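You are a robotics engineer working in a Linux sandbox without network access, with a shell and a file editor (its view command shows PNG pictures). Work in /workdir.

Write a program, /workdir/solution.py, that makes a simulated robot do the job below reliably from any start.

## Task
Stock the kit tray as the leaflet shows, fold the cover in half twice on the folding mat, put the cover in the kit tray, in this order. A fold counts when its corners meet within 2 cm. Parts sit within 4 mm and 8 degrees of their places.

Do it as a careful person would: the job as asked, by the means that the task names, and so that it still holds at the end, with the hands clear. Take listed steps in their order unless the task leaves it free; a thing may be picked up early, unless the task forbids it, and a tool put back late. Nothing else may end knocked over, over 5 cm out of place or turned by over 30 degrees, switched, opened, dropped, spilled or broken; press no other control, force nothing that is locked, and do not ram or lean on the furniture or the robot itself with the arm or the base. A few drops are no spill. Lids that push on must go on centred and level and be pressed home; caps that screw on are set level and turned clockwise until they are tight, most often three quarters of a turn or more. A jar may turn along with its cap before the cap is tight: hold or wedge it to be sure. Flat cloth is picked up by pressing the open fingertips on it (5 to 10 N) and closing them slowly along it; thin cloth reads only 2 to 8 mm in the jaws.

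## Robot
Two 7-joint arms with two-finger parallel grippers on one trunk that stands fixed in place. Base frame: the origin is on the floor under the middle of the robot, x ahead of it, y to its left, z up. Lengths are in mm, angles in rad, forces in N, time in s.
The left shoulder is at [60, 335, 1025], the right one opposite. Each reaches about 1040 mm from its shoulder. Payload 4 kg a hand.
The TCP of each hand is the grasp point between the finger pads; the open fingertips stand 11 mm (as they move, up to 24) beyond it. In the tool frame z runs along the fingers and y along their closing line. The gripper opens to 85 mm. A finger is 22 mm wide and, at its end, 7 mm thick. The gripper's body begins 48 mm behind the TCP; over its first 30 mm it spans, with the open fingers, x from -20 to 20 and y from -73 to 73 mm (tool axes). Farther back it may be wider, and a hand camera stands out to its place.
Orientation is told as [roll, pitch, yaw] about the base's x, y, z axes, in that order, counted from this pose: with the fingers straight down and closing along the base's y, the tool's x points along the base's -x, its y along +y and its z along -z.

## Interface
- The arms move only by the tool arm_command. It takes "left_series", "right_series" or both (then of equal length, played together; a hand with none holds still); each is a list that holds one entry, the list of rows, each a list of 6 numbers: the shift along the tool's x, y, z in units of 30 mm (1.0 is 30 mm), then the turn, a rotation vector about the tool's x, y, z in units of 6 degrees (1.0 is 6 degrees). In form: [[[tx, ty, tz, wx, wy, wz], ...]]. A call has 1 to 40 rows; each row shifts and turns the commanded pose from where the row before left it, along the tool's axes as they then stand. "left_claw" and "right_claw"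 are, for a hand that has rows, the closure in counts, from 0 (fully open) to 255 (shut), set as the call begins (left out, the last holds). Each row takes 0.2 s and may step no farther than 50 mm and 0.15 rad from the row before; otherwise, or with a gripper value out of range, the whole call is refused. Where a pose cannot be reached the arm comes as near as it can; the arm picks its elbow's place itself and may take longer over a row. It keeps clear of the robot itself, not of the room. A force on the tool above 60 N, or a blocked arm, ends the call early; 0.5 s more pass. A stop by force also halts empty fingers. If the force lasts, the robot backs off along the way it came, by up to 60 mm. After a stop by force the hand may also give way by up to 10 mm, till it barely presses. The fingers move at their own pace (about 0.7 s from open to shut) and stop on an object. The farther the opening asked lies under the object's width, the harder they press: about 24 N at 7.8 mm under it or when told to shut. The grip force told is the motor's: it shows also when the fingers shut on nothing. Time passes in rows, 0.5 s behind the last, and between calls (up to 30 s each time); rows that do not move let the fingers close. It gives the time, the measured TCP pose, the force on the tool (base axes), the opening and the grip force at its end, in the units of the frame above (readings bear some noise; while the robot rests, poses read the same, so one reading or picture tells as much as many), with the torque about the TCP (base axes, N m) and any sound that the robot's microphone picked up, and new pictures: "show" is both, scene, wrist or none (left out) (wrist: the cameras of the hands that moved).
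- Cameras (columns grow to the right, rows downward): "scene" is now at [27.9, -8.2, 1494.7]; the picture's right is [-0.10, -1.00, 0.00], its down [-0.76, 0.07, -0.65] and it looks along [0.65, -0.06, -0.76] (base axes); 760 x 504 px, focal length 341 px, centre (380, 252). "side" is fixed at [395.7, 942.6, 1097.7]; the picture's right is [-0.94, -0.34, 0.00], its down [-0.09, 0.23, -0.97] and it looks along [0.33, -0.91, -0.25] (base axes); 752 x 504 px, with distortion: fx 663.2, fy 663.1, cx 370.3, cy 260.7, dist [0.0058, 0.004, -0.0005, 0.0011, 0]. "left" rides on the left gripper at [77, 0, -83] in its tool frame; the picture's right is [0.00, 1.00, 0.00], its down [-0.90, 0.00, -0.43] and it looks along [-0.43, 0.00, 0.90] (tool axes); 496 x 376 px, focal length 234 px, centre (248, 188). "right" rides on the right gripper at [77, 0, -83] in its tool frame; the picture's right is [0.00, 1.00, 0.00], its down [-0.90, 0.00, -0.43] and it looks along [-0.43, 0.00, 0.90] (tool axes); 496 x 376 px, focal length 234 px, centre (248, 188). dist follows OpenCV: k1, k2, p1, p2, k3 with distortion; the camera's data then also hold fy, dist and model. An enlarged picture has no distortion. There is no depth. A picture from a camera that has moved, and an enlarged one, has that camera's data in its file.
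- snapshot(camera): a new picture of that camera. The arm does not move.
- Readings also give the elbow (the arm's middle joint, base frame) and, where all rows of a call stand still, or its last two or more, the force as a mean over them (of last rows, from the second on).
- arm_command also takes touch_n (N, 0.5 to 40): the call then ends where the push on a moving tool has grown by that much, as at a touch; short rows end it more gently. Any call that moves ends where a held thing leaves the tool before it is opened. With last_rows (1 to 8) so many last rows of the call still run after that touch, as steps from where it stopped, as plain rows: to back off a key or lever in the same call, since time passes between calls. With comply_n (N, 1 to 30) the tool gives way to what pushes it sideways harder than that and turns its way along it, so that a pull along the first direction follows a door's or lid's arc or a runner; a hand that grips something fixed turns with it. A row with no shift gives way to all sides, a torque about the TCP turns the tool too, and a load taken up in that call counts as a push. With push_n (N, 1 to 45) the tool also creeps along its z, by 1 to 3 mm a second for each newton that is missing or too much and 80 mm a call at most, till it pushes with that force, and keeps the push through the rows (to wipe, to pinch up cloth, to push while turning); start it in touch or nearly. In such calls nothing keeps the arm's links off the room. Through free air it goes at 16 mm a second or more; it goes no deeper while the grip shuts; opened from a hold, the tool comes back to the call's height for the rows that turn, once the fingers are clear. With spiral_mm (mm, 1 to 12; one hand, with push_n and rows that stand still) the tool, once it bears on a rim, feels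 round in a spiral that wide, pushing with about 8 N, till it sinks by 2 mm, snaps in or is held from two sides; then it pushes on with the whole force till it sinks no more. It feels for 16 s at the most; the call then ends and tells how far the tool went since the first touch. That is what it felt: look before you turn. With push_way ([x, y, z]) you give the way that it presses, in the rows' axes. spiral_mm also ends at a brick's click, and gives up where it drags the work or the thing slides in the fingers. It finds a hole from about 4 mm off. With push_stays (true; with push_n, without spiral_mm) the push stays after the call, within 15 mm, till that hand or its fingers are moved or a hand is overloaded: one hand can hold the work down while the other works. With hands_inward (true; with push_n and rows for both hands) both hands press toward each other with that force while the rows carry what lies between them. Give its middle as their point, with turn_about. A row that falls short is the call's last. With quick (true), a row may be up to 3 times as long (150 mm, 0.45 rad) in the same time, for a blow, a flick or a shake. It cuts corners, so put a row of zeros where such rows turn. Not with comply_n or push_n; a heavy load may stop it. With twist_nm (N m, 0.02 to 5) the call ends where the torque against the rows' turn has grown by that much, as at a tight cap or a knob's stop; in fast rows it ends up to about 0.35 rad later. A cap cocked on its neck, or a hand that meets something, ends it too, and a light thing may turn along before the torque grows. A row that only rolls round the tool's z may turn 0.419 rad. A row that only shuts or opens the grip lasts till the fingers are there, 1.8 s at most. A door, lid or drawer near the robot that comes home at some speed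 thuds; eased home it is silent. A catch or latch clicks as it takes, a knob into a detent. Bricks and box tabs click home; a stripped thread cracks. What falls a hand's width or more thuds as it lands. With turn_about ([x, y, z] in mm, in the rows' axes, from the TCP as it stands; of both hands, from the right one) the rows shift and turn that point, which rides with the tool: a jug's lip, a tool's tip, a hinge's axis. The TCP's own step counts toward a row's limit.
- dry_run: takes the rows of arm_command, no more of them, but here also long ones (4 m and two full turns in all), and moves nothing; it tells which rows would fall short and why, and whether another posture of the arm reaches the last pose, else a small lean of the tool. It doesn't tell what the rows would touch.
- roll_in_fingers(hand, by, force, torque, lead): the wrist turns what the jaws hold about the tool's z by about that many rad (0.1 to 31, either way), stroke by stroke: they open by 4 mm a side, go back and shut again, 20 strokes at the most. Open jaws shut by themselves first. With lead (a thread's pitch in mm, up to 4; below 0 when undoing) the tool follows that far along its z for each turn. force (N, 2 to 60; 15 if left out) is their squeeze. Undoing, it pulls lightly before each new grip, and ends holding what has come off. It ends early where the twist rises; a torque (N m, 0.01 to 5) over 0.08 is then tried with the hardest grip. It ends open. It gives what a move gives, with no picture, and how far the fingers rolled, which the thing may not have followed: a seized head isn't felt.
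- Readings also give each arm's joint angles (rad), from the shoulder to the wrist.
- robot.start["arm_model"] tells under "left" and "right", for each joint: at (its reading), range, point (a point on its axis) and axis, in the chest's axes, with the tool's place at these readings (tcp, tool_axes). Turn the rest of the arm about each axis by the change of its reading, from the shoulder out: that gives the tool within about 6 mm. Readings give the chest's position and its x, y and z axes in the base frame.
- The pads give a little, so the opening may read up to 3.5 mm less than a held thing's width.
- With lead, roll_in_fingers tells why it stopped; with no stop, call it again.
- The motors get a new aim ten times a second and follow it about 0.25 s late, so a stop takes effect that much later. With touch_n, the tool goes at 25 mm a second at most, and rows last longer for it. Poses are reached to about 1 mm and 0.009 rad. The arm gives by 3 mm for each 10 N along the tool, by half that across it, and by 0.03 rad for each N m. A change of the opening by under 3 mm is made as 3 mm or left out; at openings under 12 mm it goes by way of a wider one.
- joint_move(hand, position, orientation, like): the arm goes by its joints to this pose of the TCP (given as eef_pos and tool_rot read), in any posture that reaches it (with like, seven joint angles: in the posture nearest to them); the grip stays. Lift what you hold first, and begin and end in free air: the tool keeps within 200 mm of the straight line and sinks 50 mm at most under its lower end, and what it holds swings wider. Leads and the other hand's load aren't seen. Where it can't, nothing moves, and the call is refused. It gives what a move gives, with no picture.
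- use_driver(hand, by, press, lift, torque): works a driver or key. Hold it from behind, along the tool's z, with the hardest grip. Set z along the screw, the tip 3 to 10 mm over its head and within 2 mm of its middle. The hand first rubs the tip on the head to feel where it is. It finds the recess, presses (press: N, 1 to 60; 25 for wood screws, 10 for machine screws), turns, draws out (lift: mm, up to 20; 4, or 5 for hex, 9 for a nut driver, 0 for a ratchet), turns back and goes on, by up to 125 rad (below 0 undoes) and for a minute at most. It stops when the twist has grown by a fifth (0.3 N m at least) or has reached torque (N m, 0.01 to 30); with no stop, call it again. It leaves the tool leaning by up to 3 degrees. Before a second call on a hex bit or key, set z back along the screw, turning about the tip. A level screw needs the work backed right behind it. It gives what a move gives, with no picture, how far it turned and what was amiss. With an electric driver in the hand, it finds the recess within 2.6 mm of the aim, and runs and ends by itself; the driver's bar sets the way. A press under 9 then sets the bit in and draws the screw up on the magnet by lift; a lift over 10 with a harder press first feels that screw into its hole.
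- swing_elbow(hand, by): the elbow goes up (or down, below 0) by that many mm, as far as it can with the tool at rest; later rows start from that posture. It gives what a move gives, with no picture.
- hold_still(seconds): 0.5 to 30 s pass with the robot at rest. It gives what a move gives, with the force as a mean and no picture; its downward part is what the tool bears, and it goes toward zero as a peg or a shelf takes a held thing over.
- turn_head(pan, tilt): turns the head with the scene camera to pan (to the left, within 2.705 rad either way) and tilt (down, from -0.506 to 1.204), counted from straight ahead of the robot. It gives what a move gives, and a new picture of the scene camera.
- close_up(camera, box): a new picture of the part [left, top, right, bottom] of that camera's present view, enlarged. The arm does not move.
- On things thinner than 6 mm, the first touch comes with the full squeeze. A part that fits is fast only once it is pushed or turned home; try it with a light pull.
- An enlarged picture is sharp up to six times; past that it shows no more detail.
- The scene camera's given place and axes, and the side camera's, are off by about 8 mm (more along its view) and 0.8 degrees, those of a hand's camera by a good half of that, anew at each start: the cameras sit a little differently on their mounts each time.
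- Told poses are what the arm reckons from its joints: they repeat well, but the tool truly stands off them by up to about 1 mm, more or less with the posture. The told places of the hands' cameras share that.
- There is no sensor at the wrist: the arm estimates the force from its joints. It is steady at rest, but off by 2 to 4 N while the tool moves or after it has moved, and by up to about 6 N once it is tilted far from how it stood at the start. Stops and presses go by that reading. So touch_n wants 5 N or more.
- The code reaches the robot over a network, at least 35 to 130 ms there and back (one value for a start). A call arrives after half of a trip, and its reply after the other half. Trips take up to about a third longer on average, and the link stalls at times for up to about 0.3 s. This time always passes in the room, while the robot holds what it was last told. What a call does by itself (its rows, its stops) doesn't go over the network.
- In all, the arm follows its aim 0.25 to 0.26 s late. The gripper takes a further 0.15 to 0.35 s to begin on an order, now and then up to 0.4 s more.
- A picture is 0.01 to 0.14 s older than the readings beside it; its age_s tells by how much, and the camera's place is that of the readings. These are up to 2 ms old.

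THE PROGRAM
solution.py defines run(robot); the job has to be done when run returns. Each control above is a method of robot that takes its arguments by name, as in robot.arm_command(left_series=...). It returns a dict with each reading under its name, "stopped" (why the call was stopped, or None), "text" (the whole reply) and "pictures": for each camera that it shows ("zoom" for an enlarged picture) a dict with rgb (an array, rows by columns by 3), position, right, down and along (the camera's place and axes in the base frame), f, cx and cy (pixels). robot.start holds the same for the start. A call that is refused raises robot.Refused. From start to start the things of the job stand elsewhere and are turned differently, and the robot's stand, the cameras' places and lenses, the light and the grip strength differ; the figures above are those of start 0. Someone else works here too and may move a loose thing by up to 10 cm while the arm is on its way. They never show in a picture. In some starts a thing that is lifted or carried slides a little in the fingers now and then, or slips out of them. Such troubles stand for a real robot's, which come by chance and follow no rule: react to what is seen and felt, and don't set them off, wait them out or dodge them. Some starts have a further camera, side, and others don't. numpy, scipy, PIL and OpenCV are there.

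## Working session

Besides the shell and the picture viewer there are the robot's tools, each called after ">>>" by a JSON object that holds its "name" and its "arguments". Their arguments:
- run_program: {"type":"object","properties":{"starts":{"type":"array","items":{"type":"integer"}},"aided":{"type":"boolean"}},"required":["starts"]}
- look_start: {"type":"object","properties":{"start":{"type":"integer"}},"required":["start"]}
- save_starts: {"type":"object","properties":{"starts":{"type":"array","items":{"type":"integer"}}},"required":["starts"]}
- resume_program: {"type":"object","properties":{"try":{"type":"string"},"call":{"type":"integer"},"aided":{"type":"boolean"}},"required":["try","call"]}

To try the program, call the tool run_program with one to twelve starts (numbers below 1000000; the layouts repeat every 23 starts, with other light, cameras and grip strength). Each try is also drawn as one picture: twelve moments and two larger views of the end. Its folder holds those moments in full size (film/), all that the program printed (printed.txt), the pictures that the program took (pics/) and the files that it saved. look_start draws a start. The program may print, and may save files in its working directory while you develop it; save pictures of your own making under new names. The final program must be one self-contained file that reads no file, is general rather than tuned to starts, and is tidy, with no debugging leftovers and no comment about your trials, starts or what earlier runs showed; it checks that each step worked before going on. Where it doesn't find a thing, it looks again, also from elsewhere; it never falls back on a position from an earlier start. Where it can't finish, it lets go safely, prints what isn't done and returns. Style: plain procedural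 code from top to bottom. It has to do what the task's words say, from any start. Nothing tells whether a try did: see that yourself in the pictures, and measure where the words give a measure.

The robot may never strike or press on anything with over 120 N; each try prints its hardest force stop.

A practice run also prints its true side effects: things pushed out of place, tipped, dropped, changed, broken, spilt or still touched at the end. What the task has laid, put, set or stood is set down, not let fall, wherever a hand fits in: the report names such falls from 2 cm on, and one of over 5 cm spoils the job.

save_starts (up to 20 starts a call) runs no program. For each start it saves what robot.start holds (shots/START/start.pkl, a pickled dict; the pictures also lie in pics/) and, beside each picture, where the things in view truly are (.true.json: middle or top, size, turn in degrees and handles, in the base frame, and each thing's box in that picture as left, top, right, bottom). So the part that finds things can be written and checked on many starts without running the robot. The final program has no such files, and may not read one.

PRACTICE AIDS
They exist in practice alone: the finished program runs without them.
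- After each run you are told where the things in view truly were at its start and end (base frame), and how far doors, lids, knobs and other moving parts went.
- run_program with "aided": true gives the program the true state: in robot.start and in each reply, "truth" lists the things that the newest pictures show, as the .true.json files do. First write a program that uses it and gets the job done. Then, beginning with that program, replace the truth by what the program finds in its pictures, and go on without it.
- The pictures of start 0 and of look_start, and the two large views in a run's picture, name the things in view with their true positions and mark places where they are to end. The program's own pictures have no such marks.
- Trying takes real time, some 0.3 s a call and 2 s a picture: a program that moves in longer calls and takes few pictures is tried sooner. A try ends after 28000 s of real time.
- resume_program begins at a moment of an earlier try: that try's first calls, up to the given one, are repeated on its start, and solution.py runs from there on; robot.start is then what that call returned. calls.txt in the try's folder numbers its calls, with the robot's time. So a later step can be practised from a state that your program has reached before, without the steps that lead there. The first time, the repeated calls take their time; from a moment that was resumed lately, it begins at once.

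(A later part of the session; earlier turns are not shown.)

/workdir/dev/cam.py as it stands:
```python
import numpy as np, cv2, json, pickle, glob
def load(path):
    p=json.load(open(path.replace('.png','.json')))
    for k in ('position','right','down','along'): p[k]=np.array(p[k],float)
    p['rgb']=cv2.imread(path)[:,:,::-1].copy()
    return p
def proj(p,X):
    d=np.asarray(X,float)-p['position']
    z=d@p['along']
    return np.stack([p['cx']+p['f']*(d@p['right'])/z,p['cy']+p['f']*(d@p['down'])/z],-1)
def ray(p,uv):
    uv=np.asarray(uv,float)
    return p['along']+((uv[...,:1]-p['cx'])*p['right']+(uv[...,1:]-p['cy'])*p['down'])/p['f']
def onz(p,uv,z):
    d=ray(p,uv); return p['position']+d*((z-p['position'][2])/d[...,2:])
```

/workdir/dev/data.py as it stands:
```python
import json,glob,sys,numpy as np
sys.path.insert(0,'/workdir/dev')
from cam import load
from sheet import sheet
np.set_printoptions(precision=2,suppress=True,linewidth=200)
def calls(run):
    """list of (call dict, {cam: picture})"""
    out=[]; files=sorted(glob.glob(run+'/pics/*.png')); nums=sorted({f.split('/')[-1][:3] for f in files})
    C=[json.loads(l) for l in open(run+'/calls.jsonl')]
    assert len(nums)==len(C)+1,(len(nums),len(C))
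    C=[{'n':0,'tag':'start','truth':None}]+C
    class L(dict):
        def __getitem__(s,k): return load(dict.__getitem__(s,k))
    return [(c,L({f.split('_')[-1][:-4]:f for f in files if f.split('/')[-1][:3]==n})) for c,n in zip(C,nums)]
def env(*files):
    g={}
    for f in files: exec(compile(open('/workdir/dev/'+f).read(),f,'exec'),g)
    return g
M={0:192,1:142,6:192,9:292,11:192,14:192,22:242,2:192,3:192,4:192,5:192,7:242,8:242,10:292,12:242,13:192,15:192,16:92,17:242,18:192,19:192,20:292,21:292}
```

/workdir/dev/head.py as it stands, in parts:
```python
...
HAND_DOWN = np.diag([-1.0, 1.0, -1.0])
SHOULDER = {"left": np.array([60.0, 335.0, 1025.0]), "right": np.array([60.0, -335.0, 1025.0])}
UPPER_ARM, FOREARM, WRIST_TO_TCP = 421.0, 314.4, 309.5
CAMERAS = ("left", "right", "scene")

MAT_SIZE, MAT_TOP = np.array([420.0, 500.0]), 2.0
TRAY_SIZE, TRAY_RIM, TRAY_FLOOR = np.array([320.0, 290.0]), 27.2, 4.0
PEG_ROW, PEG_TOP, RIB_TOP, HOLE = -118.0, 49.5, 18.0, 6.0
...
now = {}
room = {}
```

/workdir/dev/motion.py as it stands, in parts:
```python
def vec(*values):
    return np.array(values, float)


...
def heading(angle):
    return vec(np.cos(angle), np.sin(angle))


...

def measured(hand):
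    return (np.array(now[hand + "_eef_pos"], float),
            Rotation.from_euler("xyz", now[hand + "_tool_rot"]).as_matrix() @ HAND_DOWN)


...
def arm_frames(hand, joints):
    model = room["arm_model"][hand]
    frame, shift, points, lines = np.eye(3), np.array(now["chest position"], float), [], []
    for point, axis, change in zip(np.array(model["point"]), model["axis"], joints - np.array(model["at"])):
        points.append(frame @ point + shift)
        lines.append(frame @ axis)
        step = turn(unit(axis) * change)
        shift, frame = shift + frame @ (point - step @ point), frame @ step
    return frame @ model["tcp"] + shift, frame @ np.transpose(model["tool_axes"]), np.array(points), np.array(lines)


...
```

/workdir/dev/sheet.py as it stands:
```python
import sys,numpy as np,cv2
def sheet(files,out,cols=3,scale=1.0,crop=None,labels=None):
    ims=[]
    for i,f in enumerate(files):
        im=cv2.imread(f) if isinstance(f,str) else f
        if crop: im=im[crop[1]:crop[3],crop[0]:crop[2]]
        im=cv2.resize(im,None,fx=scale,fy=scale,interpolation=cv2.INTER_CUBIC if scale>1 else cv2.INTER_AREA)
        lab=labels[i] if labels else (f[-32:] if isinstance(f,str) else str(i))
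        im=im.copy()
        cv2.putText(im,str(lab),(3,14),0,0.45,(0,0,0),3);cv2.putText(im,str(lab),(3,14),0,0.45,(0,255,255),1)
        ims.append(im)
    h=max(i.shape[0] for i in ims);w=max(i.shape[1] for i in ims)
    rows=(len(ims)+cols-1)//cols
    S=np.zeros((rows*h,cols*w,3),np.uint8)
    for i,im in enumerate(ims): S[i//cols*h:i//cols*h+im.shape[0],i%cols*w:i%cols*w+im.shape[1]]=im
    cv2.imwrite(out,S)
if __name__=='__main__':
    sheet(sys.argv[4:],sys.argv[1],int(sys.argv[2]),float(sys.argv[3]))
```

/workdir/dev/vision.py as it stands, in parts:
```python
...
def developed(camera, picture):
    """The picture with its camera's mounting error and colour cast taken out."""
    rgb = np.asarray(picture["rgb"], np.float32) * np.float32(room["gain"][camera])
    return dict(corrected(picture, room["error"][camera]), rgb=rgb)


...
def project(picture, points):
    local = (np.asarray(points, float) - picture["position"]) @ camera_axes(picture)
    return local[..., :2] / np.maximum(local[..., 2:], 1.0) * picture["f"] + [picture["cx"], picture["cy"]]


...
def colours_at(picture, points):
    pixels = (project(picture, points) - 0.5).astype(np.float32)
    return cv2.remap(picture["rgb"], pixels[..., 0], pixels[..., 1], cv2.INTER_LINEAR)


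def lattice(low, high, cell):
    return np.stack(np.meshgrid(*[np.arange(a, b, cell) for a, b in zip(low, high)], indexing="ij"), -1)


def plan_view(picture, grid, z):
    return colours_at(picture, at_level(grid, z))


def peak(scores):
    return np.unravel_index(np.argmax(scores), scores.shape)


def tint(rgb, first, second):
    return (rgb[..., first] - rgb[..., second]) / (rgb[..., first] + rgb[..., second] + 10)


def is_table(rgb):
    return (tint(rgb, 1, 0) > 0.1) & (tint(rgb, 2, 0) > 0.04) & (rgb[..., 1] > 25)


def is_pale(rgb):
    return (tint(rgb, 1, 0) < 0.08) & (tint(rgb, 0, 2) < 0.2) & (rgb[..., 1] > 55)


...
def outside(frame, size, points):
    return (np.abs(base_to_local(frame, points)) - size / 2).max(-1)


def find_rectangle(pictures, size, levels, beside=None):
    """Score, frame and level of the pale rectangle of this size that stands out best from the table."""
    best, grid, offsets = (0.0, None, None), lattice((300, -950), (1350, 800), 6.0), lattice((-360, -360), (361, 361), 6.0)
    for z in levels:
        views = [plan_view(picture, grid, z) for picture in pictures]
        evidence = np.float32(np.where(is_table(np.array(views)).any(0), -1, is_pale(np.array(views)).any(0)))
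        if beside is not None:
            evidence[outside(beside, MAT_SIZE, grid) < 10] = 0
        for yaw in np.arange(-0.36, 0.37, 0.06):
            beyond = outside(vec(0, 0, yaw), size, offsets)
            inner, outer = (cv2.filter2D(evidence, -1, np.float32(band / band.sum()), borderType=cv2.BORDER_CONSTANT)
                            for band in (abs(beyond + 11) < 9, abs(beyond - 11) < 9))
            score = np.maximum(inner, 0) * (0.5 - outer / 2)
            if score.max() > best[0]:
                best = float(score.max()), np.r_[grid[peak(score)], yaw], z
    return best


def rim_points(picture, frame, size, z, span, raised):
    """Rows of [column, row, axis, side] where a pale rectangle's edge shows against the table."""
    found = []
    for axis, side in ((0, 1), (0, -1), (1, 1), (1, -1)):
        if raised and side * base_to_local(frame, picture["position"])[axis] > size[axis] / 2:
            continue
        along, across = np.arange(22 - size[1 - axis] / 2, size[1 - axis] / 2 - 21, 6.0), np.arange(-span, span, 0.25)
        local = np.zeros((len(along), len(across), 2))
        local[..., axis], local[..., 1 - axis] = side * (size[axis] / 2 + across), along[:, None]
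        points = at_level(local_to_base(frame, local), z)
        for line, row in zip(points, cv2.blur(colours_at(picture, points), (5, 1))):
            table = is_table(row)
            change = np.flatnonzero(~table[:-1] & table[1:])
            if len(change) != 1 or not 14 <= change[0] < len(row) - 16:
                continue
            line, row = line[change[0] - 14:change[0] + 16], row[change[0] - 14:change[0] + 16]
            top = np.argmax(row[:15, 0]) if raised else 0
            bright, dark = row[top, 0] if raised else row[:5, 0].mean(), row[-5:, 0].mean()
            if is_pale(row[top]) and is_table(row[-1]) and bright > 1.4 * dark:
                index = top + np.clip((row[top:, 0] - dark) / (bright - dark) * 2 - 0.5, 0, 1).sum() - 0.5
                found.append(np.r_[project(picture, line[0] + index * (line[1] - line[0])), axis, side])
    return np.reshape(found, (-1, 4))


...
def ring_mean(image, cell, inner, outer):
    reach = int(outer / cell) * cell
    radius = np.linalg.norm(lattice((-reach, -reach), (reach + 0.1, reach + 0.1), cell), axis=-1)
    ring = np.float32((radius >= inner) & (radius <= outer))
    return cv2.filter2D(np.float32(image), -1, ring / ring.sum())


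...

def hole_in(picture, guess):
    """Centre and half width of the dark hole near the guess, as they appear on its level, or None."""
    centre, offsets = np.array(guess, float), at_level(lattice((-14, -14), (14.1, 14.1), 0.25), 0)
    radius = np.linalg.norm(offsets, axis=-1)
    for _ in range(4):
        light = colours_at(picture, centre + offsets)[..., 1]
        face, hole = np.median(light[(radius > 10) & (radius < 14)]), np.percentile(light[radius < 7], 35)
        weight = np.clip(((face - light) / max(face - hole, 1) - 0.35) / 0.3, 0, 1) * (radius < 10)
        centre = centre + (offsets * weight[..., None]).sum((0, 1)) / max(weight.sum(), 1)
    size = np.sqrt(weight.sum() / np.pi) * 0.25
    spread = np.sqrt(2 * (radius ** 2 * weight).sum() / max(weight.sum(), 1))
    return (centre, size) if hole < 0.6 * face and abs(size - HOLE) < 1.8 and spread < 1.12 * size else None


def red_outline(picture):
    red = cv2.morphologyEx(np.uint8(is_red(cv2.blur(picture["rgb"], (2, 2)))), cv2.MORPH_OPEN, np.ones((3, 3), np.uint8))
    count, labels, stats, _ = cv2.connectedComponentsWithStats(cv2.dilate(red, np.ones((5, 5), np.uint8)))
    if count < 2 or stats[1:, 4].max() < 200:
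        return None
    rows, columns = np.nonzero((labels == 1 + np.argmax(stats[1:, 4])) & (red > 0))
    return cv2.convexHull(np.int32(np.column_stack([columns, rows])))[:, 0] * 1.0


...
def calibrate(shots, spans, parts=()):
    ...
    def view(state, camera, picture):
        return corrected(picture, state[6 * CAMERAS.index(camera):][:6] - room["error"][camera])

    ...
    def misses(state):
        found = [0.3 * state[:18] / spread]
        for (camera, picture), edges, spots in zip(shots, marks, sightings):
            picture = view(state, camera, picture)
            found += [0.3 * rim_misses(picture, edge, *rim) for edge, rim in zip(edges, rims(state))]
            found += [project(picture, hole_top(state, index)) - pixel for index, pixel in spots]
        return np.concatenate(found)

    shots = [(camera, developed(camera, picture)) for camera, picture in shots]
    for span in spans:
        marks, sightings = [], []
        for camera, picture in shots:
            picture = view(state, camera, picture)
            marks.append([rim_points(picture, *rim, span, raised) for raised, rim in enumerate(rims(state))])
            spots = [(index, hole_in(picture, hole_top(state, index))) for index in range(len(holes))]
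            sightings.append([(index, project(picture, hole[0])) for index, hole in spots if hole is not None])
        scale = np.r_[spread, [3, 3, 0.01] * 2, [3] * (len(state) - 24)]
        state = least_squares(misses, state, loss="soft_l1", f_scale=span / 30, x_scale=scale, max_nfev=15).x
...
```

View /workdir/view/a.png

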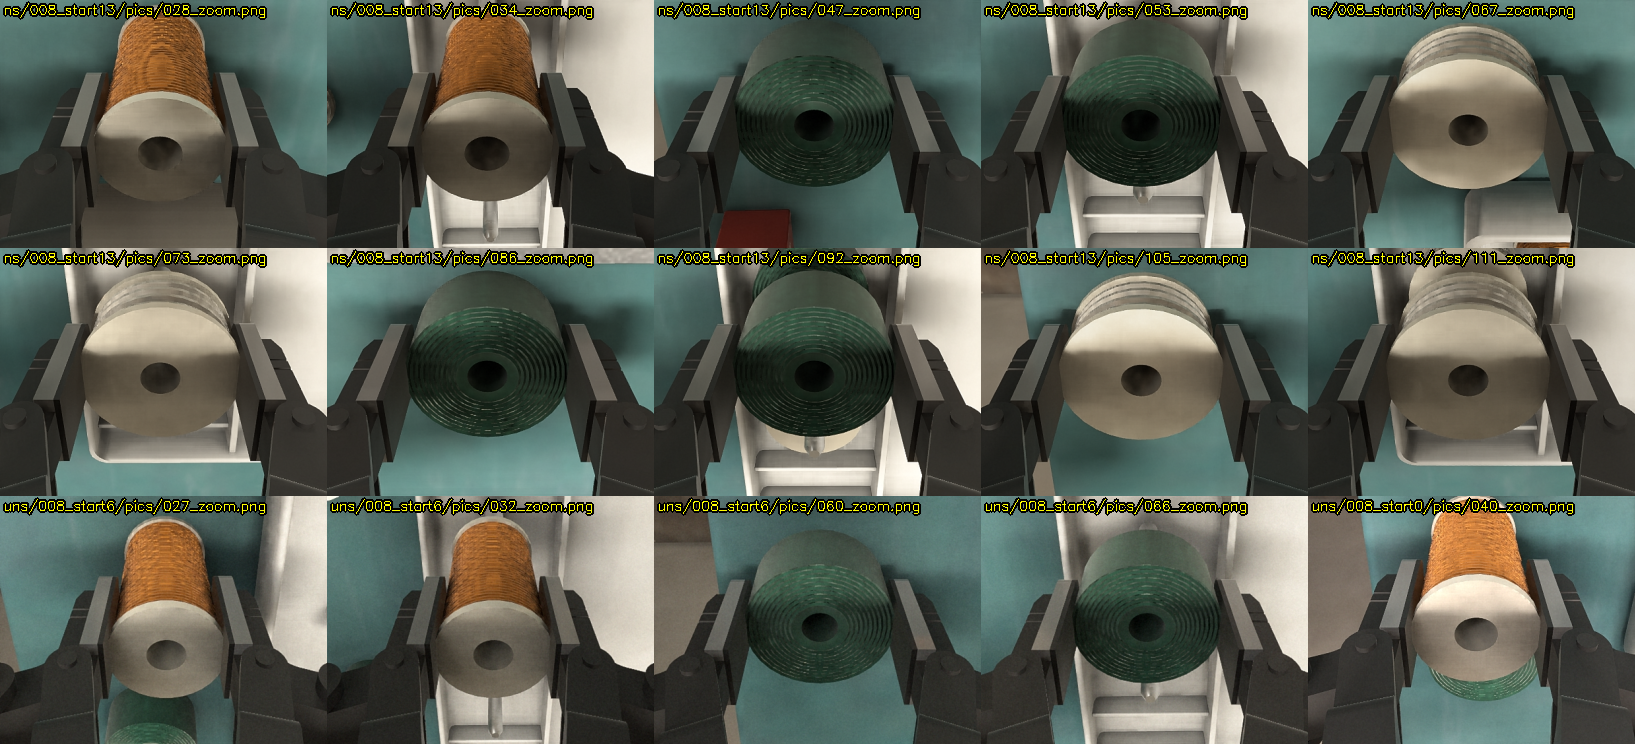

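```bash
cd /workdir; python3 - <<'E'
s=open('/workdir/dev/vision.py').read()
a=s.index('def hole_in('); b=s.index('def red_outline')
s=s[:a]+'''def hole_in(picture, guess, span=4.0, plane=np.eye(3)):
    """Centre and half axes of the hole near the guess, as they appear in the plane's x and y, or None."""
    def light(points):
        return colours_at(picture, guess + points @ plane[:, :2].T)[..., 1]

    grid = lattice((-span - 9, -span - 9), (span + 9.1, span + 9.1), 0.5)
    shade = np.log(light(grid) + 8)
    step = (ring_mean(shade, 0.5, 6.5, 8.5) - ring_mean(shade, 0.5, 3.5, 5.5)) * (np.abs(grid).max(-1) <= span)
    centre, ways, radii = grid[peak(step)], heading(np.arange(48) * np.pi / 24).T, np.arange(3.0, 9.0, 0.04)
    terms = np.column_stack([np.ones(48), ways, ways[:, 0] ** 2 - ways[:, 1] ** 2])
    for _ in range(2):
        slope = np.diff(cv2.GaussianBlur(light(centre + ways[:, None] * radii[:, None]), (41, 1), 7), axis=1)
        edge = radii[np.argmax(slope, axis=1)]
        fit = least_squares(lambda shape: terms @ shape - edge, vec(HOLE, 0, 0, 0), loss="soft_l1", f_scale=0.08)
        centre = centre + fit.x[1:3]
    if step.max() < 0.15 or np.percentile(np.abs(fit.fun), 60) > 0.6:
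        return None
    return guess + plane[:, :2] @ centre, fit.x[0] + fit.x[3], fit.x[0] - fit.x[3]


def finger_marks(pictures):
    """Top row and innermost column of each open finger, in the pictures of a hand's camera."""
    light = np.max([np.asarray(picture["rgb"], np.float32)[..., 1] for picture in pictures], axis=0)
    marks = []
    for half in (light[195:290, 135:215], light[195:290, 281:361][:, ::-1]):
        half = cv2.resize(half, None, fx=4, fy=4, interpolation=cv2.INTER_LINEAR)
        dark = half < 0.6 * cv2.dilate(half, np.ones((25, 25), np.uint8))
        top = np.argmax(dark.sum(1) > 24)
        marks += [top / 4, np.median(np.sort(np.argmax(dark[top + 80:top + 140, ::-1], axis=1))[:12]) / 4]
    return vec(195 + marks[0], 215 - marks[1], 195 + marks[2], 281 + marks[3])


def finger_misses(picture, hand, marks):
    place, frame = room["start"][hand]
    corners = project(picture, place + np.array([(x, y, 11) for y in (-42.5, 42.5) for x in (11, -11)]) @ frame.T)
    return corners[range(4), [1, 0, 1, 0]] - marks


'''+s[b:]
s=s.replace('''        views = [plan_view(picture, grid, z) for picture in pictures]
        evidence = np.float32(np.where(is_table(np.array(views)).any(0), -1, is_pale(np.array(views)).any(0)))
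''','''        views = np.array([plan_view(picture, grid, z) for picture in pictures])
        pale, table = is_pale(views).sum(0), is_table(views).sum(0)
        evidence = np.float32((pale - table) / np.maximum(pale + table, 1))
''')
open('/workdir/dev/vision.py','w').write(s)
E
cat > dev/t_coarse.py <<'E'
from data import *
import pickle,time
g=env('head.py','motion.py','vision.py'); globals().update({k:v for k,v in g.items() if not k.startswith('__')})
room.update(error={c:np.zeros(6) for c in CAMERAS},gain={c:np.ones(3) for c in CAMERAS}); F=[]
for s in range(25):
    S=pickle.load(open(f'shots/{s}/start.pkl','rb')); m=M[s%23]; now.update(S)
    P=[developed(c,{k:(np.array(v) if isinstance(v,list) else v) for k,v in S['pictures'][c].items()}) for c in CAMERAS]
    grid=lattice((300,-950),(1350,800),6.); lev=np.arange(600,900,10.); ag=[]
    for z in lev:
        V=np.array([plan_view(p,grid,z) for p in P]); t=is_table(V); o=is_pale(V)|(tint(V,0,2)>0.3)
        both=sum((t[i]&t[j]).sum() for i in range(3) for j in range(i)); 
        ag.append(both/(both+sum((t[i]&o[j]).sum() for i in range(3) for j in range(3))+1))
    z=lev[np.argmax(ag)]
    sc,mat,z2=find_rectangle(P,MAT_SIZE,np.arange(650,850,15)); sc2,tray,_=find_rectangle(P,TRAY_SIZE,[z+20],mat)
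    print(s,z,z2,'%.2f %.2f'%(sc,sc2),mat-[718,m,0],tray-[778,m-540,0])
E
python3 dev/t_coarse.py; python3 -c "
import pickle;S=pickle.load(open('/workdir/shots/0/start.pkl','rb'));print({k:type(v) for k,v in S['pictures']['left'].items()})"
```

```text
0 750.0 755 0.85 0.64 [-10.   4.   0.] [-16.   4.   0.]
1 750.0 740 0.86 0.60 [8. 0. 0.] [-10.   0.   0.]
2 760.0 755 0.71 0.54 [ 2. -8.  0.] [-16.  -2.   0.]
3 740.0 740 0.81 0.63 [ 2. -2.  0.] [-16.  -2.   0.]
4 740.0 740 0.61 0.54 [-4.  4.  0.] [-16.   4.   0.]
5 750.0 725 0.59 0.53 [ 2. -2.  0.] [-22.   4.   0.]
6 750.0 740 0.84 0.50 [ 2. -2.  0.] [-16.   4.   0.]
7 750.0 740 0.73 0.53 [ 8. -4.  0.] [-10.  -4.   0.]
8 740.0 740 0.78 0.52 [ -4. -10.   0.] [-16.  -4.   0.]
9 750.0 740 0.71 0.65 [14.  0.  0.] [-10.  -6.   0.]
10 750.0 710 0.59 0.62 [14. -6.  0.] [-22.   0.   0.]
11 750.0 740 0.80 0.58 [-4.  4.  0.] [-22.   4.   0.]
12 750.0 740 0.67 0.56 [  2. -10.   0.] [-10.  -4.   0.]
13 740.0 740 0.81 0.66 [ 2. 10.  0.] [-10.  -2.   0.]
14 760.0 740 0.51 0.48 [8. 4. 0.] [-28.  10.   0.]
15 750.0 740 0.88 0.63 [ 2. -2.  0.] [-16.   4.   0.]
16 750.0 740 0.74 0.61 [8. 2. 0.] [-16.   2.   0.]
17 740.0 740 0.77 0.44 [ 2. -4.  0.] [-10.   2.   0.]
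18 750.0 740 0.90 0.62 [ 2. -2.  0.] [-16.   4.   0.]
19 750.0 725 0.61 0.40 [ 2. 10.  0.] [-22. 994.   0.]
20 750.0 755 0.76 0.59 [-10.  -6.   0.] [-16.   0.   0.]
21 740.0 710 0.53 0.49 [ 14. -18.   0.] [-10. -12.   0.]
22 740.0 740 0.63 0.45 [2. 8. 0.] [ 2. 14.  0.]
23 740.0 755 0.69 0.51 [-4.  4.  0.] [-16.  -2.   0.]
24 740.0 740 0.91 0.48 [-4.  0.  0.] [-10.   6.   0.]
{'position': <class 'numpy.ndarray'>, 'right': <class 'numpy.ndarray'>, 'down': <class 'numpy.ndarray'>, 'along': <class 'numpy.ndarray'>, 'f': <class 'float'>, 'cx': <class 'float'>, 'cy': <class 'float'>, 'age_s': <class 'float'>, 'rgb': <class 'numpy.ndarray'>}
```

```bash
cd /workdir; python3 - <<'E'
s=open('/workdir/dev/vision.py').read()
a=s.index('def find_rectangle('); b=s.index('def rim_points')
s=s[:a]+'''def table_level(pictures):
    """The height at which the pictures agree best on where the bare table shows."""
    def agreement(z):
        views = np.array([plan_view(picture, lattice(*WORKSPACE, 8.0), z) for picture in pictures])
        table, other = is_table(views).sum(0), (is_pale(views) | (tint(views, 0, 2) > 0.3)).sum(0)
        return (table * (table - 1)).sum() / ((table * (table - 1 + other)).sum() + 1)

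    return max(np.arange(600.0, 900.0, 8.0), key=agreement)


def find_rectangle(pictures, size, z, beside=None):
    """Frame of the pale rectangle of this size that stands out from the table, or None."""
    grid, offsets = lattice(*WORKSPACE, 6.0), lattice((-360, -360), (361, 361), 6.0)
    views = np.array([plan_view(picture, grid, z) for picture in pictures])
    pale, table = is_pale(views).sum(0), is_table(views).sum(0)
    bare = cv2.findNonZero(cv2.erode(np.uint8(table > pale), np.ones((3, 3))))
    if bare is None:
        return None
    top = cv2.dilate(cv2.fillConvexPoly(np.zeros(table.shape, np.uint8), cv2.convexHull(bare), 1), np.ones((7, 7)))
    evidence = np.float32(top * (pale - table) / np.maximum(pale + table, 1))
    if beside is not None:
        evidence[outside(beside, MAT_SIZE, grid) < 10] = 0
    best = 0.3, None
    for yaw in np.arange(-0.36, 0.37, 0.06):
        beyond = outside(vec(0, 0, yaw), size, offsets)
        inner, outer = (cv2.filter2D(evidence, -1, np.float32(band / band.sum()), borderType=cv2.BORDER_CONSTANT)
                        for band in (abs(beyond + 11) < 9, abs(beyond - 11) < 9))
        score = np.maximum(inner, 0) * (0.5 - outer / 2)
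        if score.max() > best[0]:
            best = score.max(), np.r_[grid[peak(score)], yaw]
    return best[1]


'''+s[b:]
s=s.replace("lattice((300, -950), (1350, 800), 6.0)","lattice(*WORKSPACE, 6.0)")
s=s.replace('''        found = [0.3 * state[:18] / spread]
''','''        found = [0.3 * state[:18] / spread, 0.003 * (state - first)[18:]]
        found += [finger_misses(view(state, hand, picture), hand, marks) for hand, picture, marks in fingers]
''')
s=s.replace('''    shots = [(camera, developed(camera, picture)) for camera, picture in shots]
''','''    first, shots = state, [(camera, developed(camera, picture)) for camera, picture in shots]
    fingers = [(hand, developed(hand, room["start"]["pictures"][hand]),
                finger_marks([picture for camera, picture in shots if camera == hand])) for hand in SHOULDER]
''')
s=s.replace('place, frame = room["start"][hand]','place, frame = measured(hand, room["start"])')
open('/workdir/dev/vision.py','w').write(s)
s=open('/workdir/dev/motion.py').read()
s=s.replace('''def measured(hand):
    return (np.array(now[hand + "_eef_pos"], float),
            Rotation.from_euler("xyz", now[hand + "_tool_rot"]).as_matrix() @ HAND_DOWN)''','''def measured(hand, readings=now):
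    return (np.array(readings[hand + "_eef_pos"], float),
            Rotation.from_euler("xyz", readings[hand + "_tool_rot"]).as_matrix() @ HAND_DOWN)''').replace('room["arm_model"]','room["start"]["arm_model"]')
open('/workdir/dev/motion.py','w').write(s)
s=open('/workdir/dev/head.py').read()
s=s.replace('CAMERAS = (','WORKSPACE = (300, -950), (1350, 800)\nCAMERAS = (')
open('/workdir/dev/head.py','w').write(s)
E
cat > dev/t_coarse.py <<'E'
from data import *
import pickle,time,cv2
g=env('head.py','motion.py','vision.py'); globals().update({k:v for k,v in g.items() if not k.startswith('__')})
room.update(error={c:np.zeros(6) for c in CAMERAS},gain={c:np.ones(3) for c in CAMERAS}); F=[]; o=[]
for s in range(25):
    S=pickle.load(open(f'shots/{s}/start.pkl','rb')); m=M[s%23]
    P=[developed(c,S['pictures'][c]) for c in CAMERAS]
    z=table_level(P); mat=find_rectangle(P,MAT_SIZE,z); tray=find_rectangle(P,TRAY_SIZE,z+15,mat)
    o.append('%d:%d %s %s'%(s,z,(mat-[718,m,0])[:2].astype(int),(tray-[778,m-540,0])[:2].astype(int)))
print(*o,sep='; ')
ims=[]
for r in sorted(glob.glob('runs/007_start*'))+sorted(glob.glob('runs/008_start*')):
    s=int(r.split('start')[1]); room['start']=pickle.load(open(f'shots/{s}/start.pkl','rb'))
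    for h in ('left','right'):
        P=[load(f) for f in sorted(glob.glob(r+f'/pics/*_{h}.png'))[1:6 if h=='right' else 5]]
        if len(P)<3: continue
        k=finger_marks(P); d=finger_misses(room['start']['pictures'][h],h,k); F.append(d); print(r,h,k,d)
F=np.array(F); print(F.mean(0),F.std(0),(F[:,3]-F[:,1]).mean(),(F[:,3]-F[:,1]).std())
E
python3 dev/t_coarse.py
```

```text
Traceback (most recent call last):
  File "/workdir/dev/t_coarse.py", line 9, in <module>
    o.append('%d:%d %s %s'%(s,z,(mat-[718,m,0])[:2].astype(int),(tray-[778,m-540,0])[:2].astype(int)))
                                                                 ~~~~^~~~~~~~~~~~~~
TypeError: unsupported operand type(s) for -: 'NoneType' and 'list'
```

```bash
cd /workdir; sed -i "s/    o.append('%d:%d/    if tray is None: o.append('%d:%d NONE'%(s,z)); continue\n    o.append('%d:%d/" dev/t_coarse.py; python3 dev/t_coarse.py
```

```text
Traceback (most recent call last):
  File "/workdir/dev/t_coarse.py", line 10, in <module>
    o.append('%d:%d %s %s'%(s,z,(mat-[718,m,0])[:2].astype(int),(tray-[778,m-540,0])[:2].astype(int)))
                                 ~~~^~~~~~~~~~
TypeError: unsupported operand type(s) for -: 'NoneType' and 'list'
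```

```bash
cd /workdir; cat > /tmp/v.py <<'E'
import sys; sys.path.insert(0,'/workdir/dev')
from data import *
import pickle,time,cv2
g=env('head.py','motion.py','vision.py'); globals().update({k:v for k,v in g.items() if not k.startswith('__')})
room.update(error={c:np.zeros(6) for c in CAMERAS},gain={c:np.ones(3) for c in CAMERAS}); ims=[]; Z=[]
for s in range(25):
    S=pickle.load(open(f'shots/{s}/start.pkl','rb')); m=M[s%23]
    P=[developed(c,S['pictures'][c]) for c in CAMERAS]
    z=table_level(P); mat=find_rectangle(P,MAT_SIZE,z); tray=find_rectangle(P,TRAY_SIZE,z+15,mat); Z.append(int(z))
    if mat is None or tray is None:
        V=np.array([plan_view(p,lattice(*WORKSPACE,6.),z) for p in P]); pale,table=is_pale(V).sum(0),is_table(V).sum(0)
        print(s,z,mat,tray); ims.append(np.uint8(127+127*(pale-table)/np.maximum(pale+table,1))[...,None].repeat(3,-1)); ims+=[np.uint8(v[...,::-1]) for v in V]
print(Z); sheet(ims[:16],'view/a.png',4,1.3)
E
python3 /tmp/v.py
```

```text
10 760.0 [ 816. -152.    0.] None
14 760.0 None [ 756. -338.    0.]
[752, 744, 752, 736, 744, 752, 752, 744, 744, 760, 760, 744, 744, 744, 760, 744, 744, 736, 744, 744, 752, 744, 736, 752, 736]
```

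View /workdir/view/a.png

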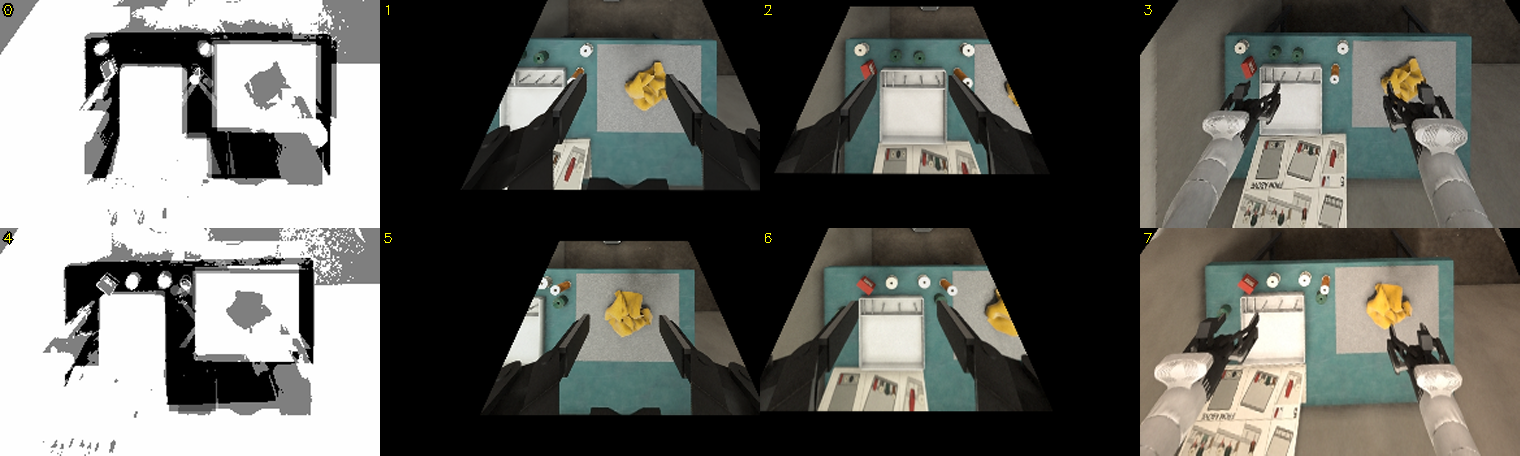

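```bash
cd /workdir; python3 - <<'E'
s=open('/workdir/dev/vision.py').read()
s=s.replace("(abs(beyond + 11) < 9, abs(beyond - 11) < 9)","(abs(beyond + 24) < 20, abs(beyond - 13) < 11)")
s=s.replace('''    return max(np.arange(600.0, 900.0, 8.0), key=agreement)''','''    return max(np.arange(600.0, 900.0, 8.0), key=agreement) - 8''')
s=s.replace('"""The height at which the pictures agree best on where the bare table shows."""','"""Roughly the table\'s height: just under the level at which the pictures agree best on what stands on it."""')
open('/workdir/dev/vision.py','w').write(s)
E
python3 dev/t_coarse.py
```

```text
0:744 [2 4] [-10   4]; 1:736 [14  0] [ 2 -6]; 2:744 [ 8 -2] [-4 -2]; 3:728 [8 4] [-4 -8]; 4:736 [-4  4] [-16   4]; 5:744 [-4 -8] [-16   4]; 6:744 [ 2 -2] [-10   4]; 7:736 [14  2] [-4 -4]; 8:736 [  2 -10] [-10 -10]; 9:752 [ 8 -6] [-10  -6]; 10:752 [-10 -12] [-22  -6]; 11:736 [-4  4] [-16  -2]; 12:736 [ 2 -4] [ -4 -10]; 13:736 [ 8 10] [-10  -2]; 14:752 [-4 -2] [-28  10]; 15:736 [ 2 -2] [-10  -2]; 16:736 [8 2] [-4 -4]; 17:728 [8 2] [2 8]; 18:736 [8 4] [-16  -2]; 19:736 [-4  4] [-10  10]; 20:744 [2 0] [-16   0]; 21:736 [  2 -12] [ -4 -12]; 22:728 [ 8 14] [-4  8]; 23:744 [ 2 10] [-16  -2]; 24:728 [2 0] [2 6]
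runs/007_start0 left [229.25 166.25 229.75 340.5 ] [ -2.58   1.55  -3.18 -11.35]
runs/007_start0 right [224.   170.25 223.5  284.38] [ 4.23 -1.53  4.58 45.2 ]
runs/007_start1 left [238.25 168.75 239.   332.75] [-10.5   -0.67 -11.27  -3.44]
runs/007_start1 right [199.5  215.   222.75 281.25] [ 29.69 -46.55   6.51  47.55]
runs/007_start11 left [223.25 163.   224.   336.25] [ 2.89  3.53  2.19 -8.4 ]
runs/007_start11 right [198.75 215.   219.75 322.25] [ 29.14 -47.98   8.21   7.15]
runs/007_start14 left [234.   166.75 234.75 331.75] [-7.01  1.24 -7.77 -2.33]
runs/007_start14 right [229.25 157.5  228.25 328.12] [-0.77 10.22  0.17  1.14]
runs/007_start16 left [231.25 156.   226.   302.25] [-4.88 11.33  0.62 25.94]
runs/007_start16 right [229.   160.   199.   306.25] [-1.11  6.45 28.97 20.81]
runs/007_start22 left [240.   166.25 239.75 315.62] [-14.09   0.46 -13.9   12.76]
runs/007_start22 right [244.  172.  244.5 332.5] [-19.06  -4.48 -19.75  -2.86]
runs/007_start6 left [235.5  155.   235.75 325.  ] [-9.1  11.22 -9.22  2.63]
runs/007_start6 right [204.25 215.   235.   325.25] [ 21.75 -50.17  -8.9    1.45]
runs/007_start9 left [249.5  170.62 250.25 287.75] [-22.22  -2.   -22.77  42.21]
runs/007_start9 right [232.   212.75 230.75 324.25] [ -3.61 -44.06  -2.11   5.01]
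runs/008_start0 left [229.25 180.   229.5  340.25] [ -2.58 -12.2   -2.93 -11.1 ]
runs/008_start0 right [221.75 172.12 223.5  281.  ] [ 6.48 -3.41  4.58 48.58]
runs/008_start13 left [234.5  181.75 233.75 281.  ] [ -7.32 -15.66  -6.47  46.38]
runs/008_start13 right [216.   215.   219.25 281.  ] [  9.99 -50.22   6.92  44.85]
runs/008_start21 left [231.25 163.25 230.75 321.  ] [-4.55  4.22 -3.85  7.69]
runs/008_start21 right [235.5  191.   235.5  287.62] [ -8.82 -25.22  -8.69  39.36]
runs/008_start6 left [236.   215.   235.25 325.  ] [ -9.6  -48.78  -8.72   2.63]
runs/008_start6 right [223.75 177.75 233.5  281.  ] [  2.25 -12.92  -7.4   45.7 ]
[ -0.89 -13.15  -3.09  16.98] [12.83 21.74 10.32 21.5 ] 30.13382652925401 33.055890526393576
```

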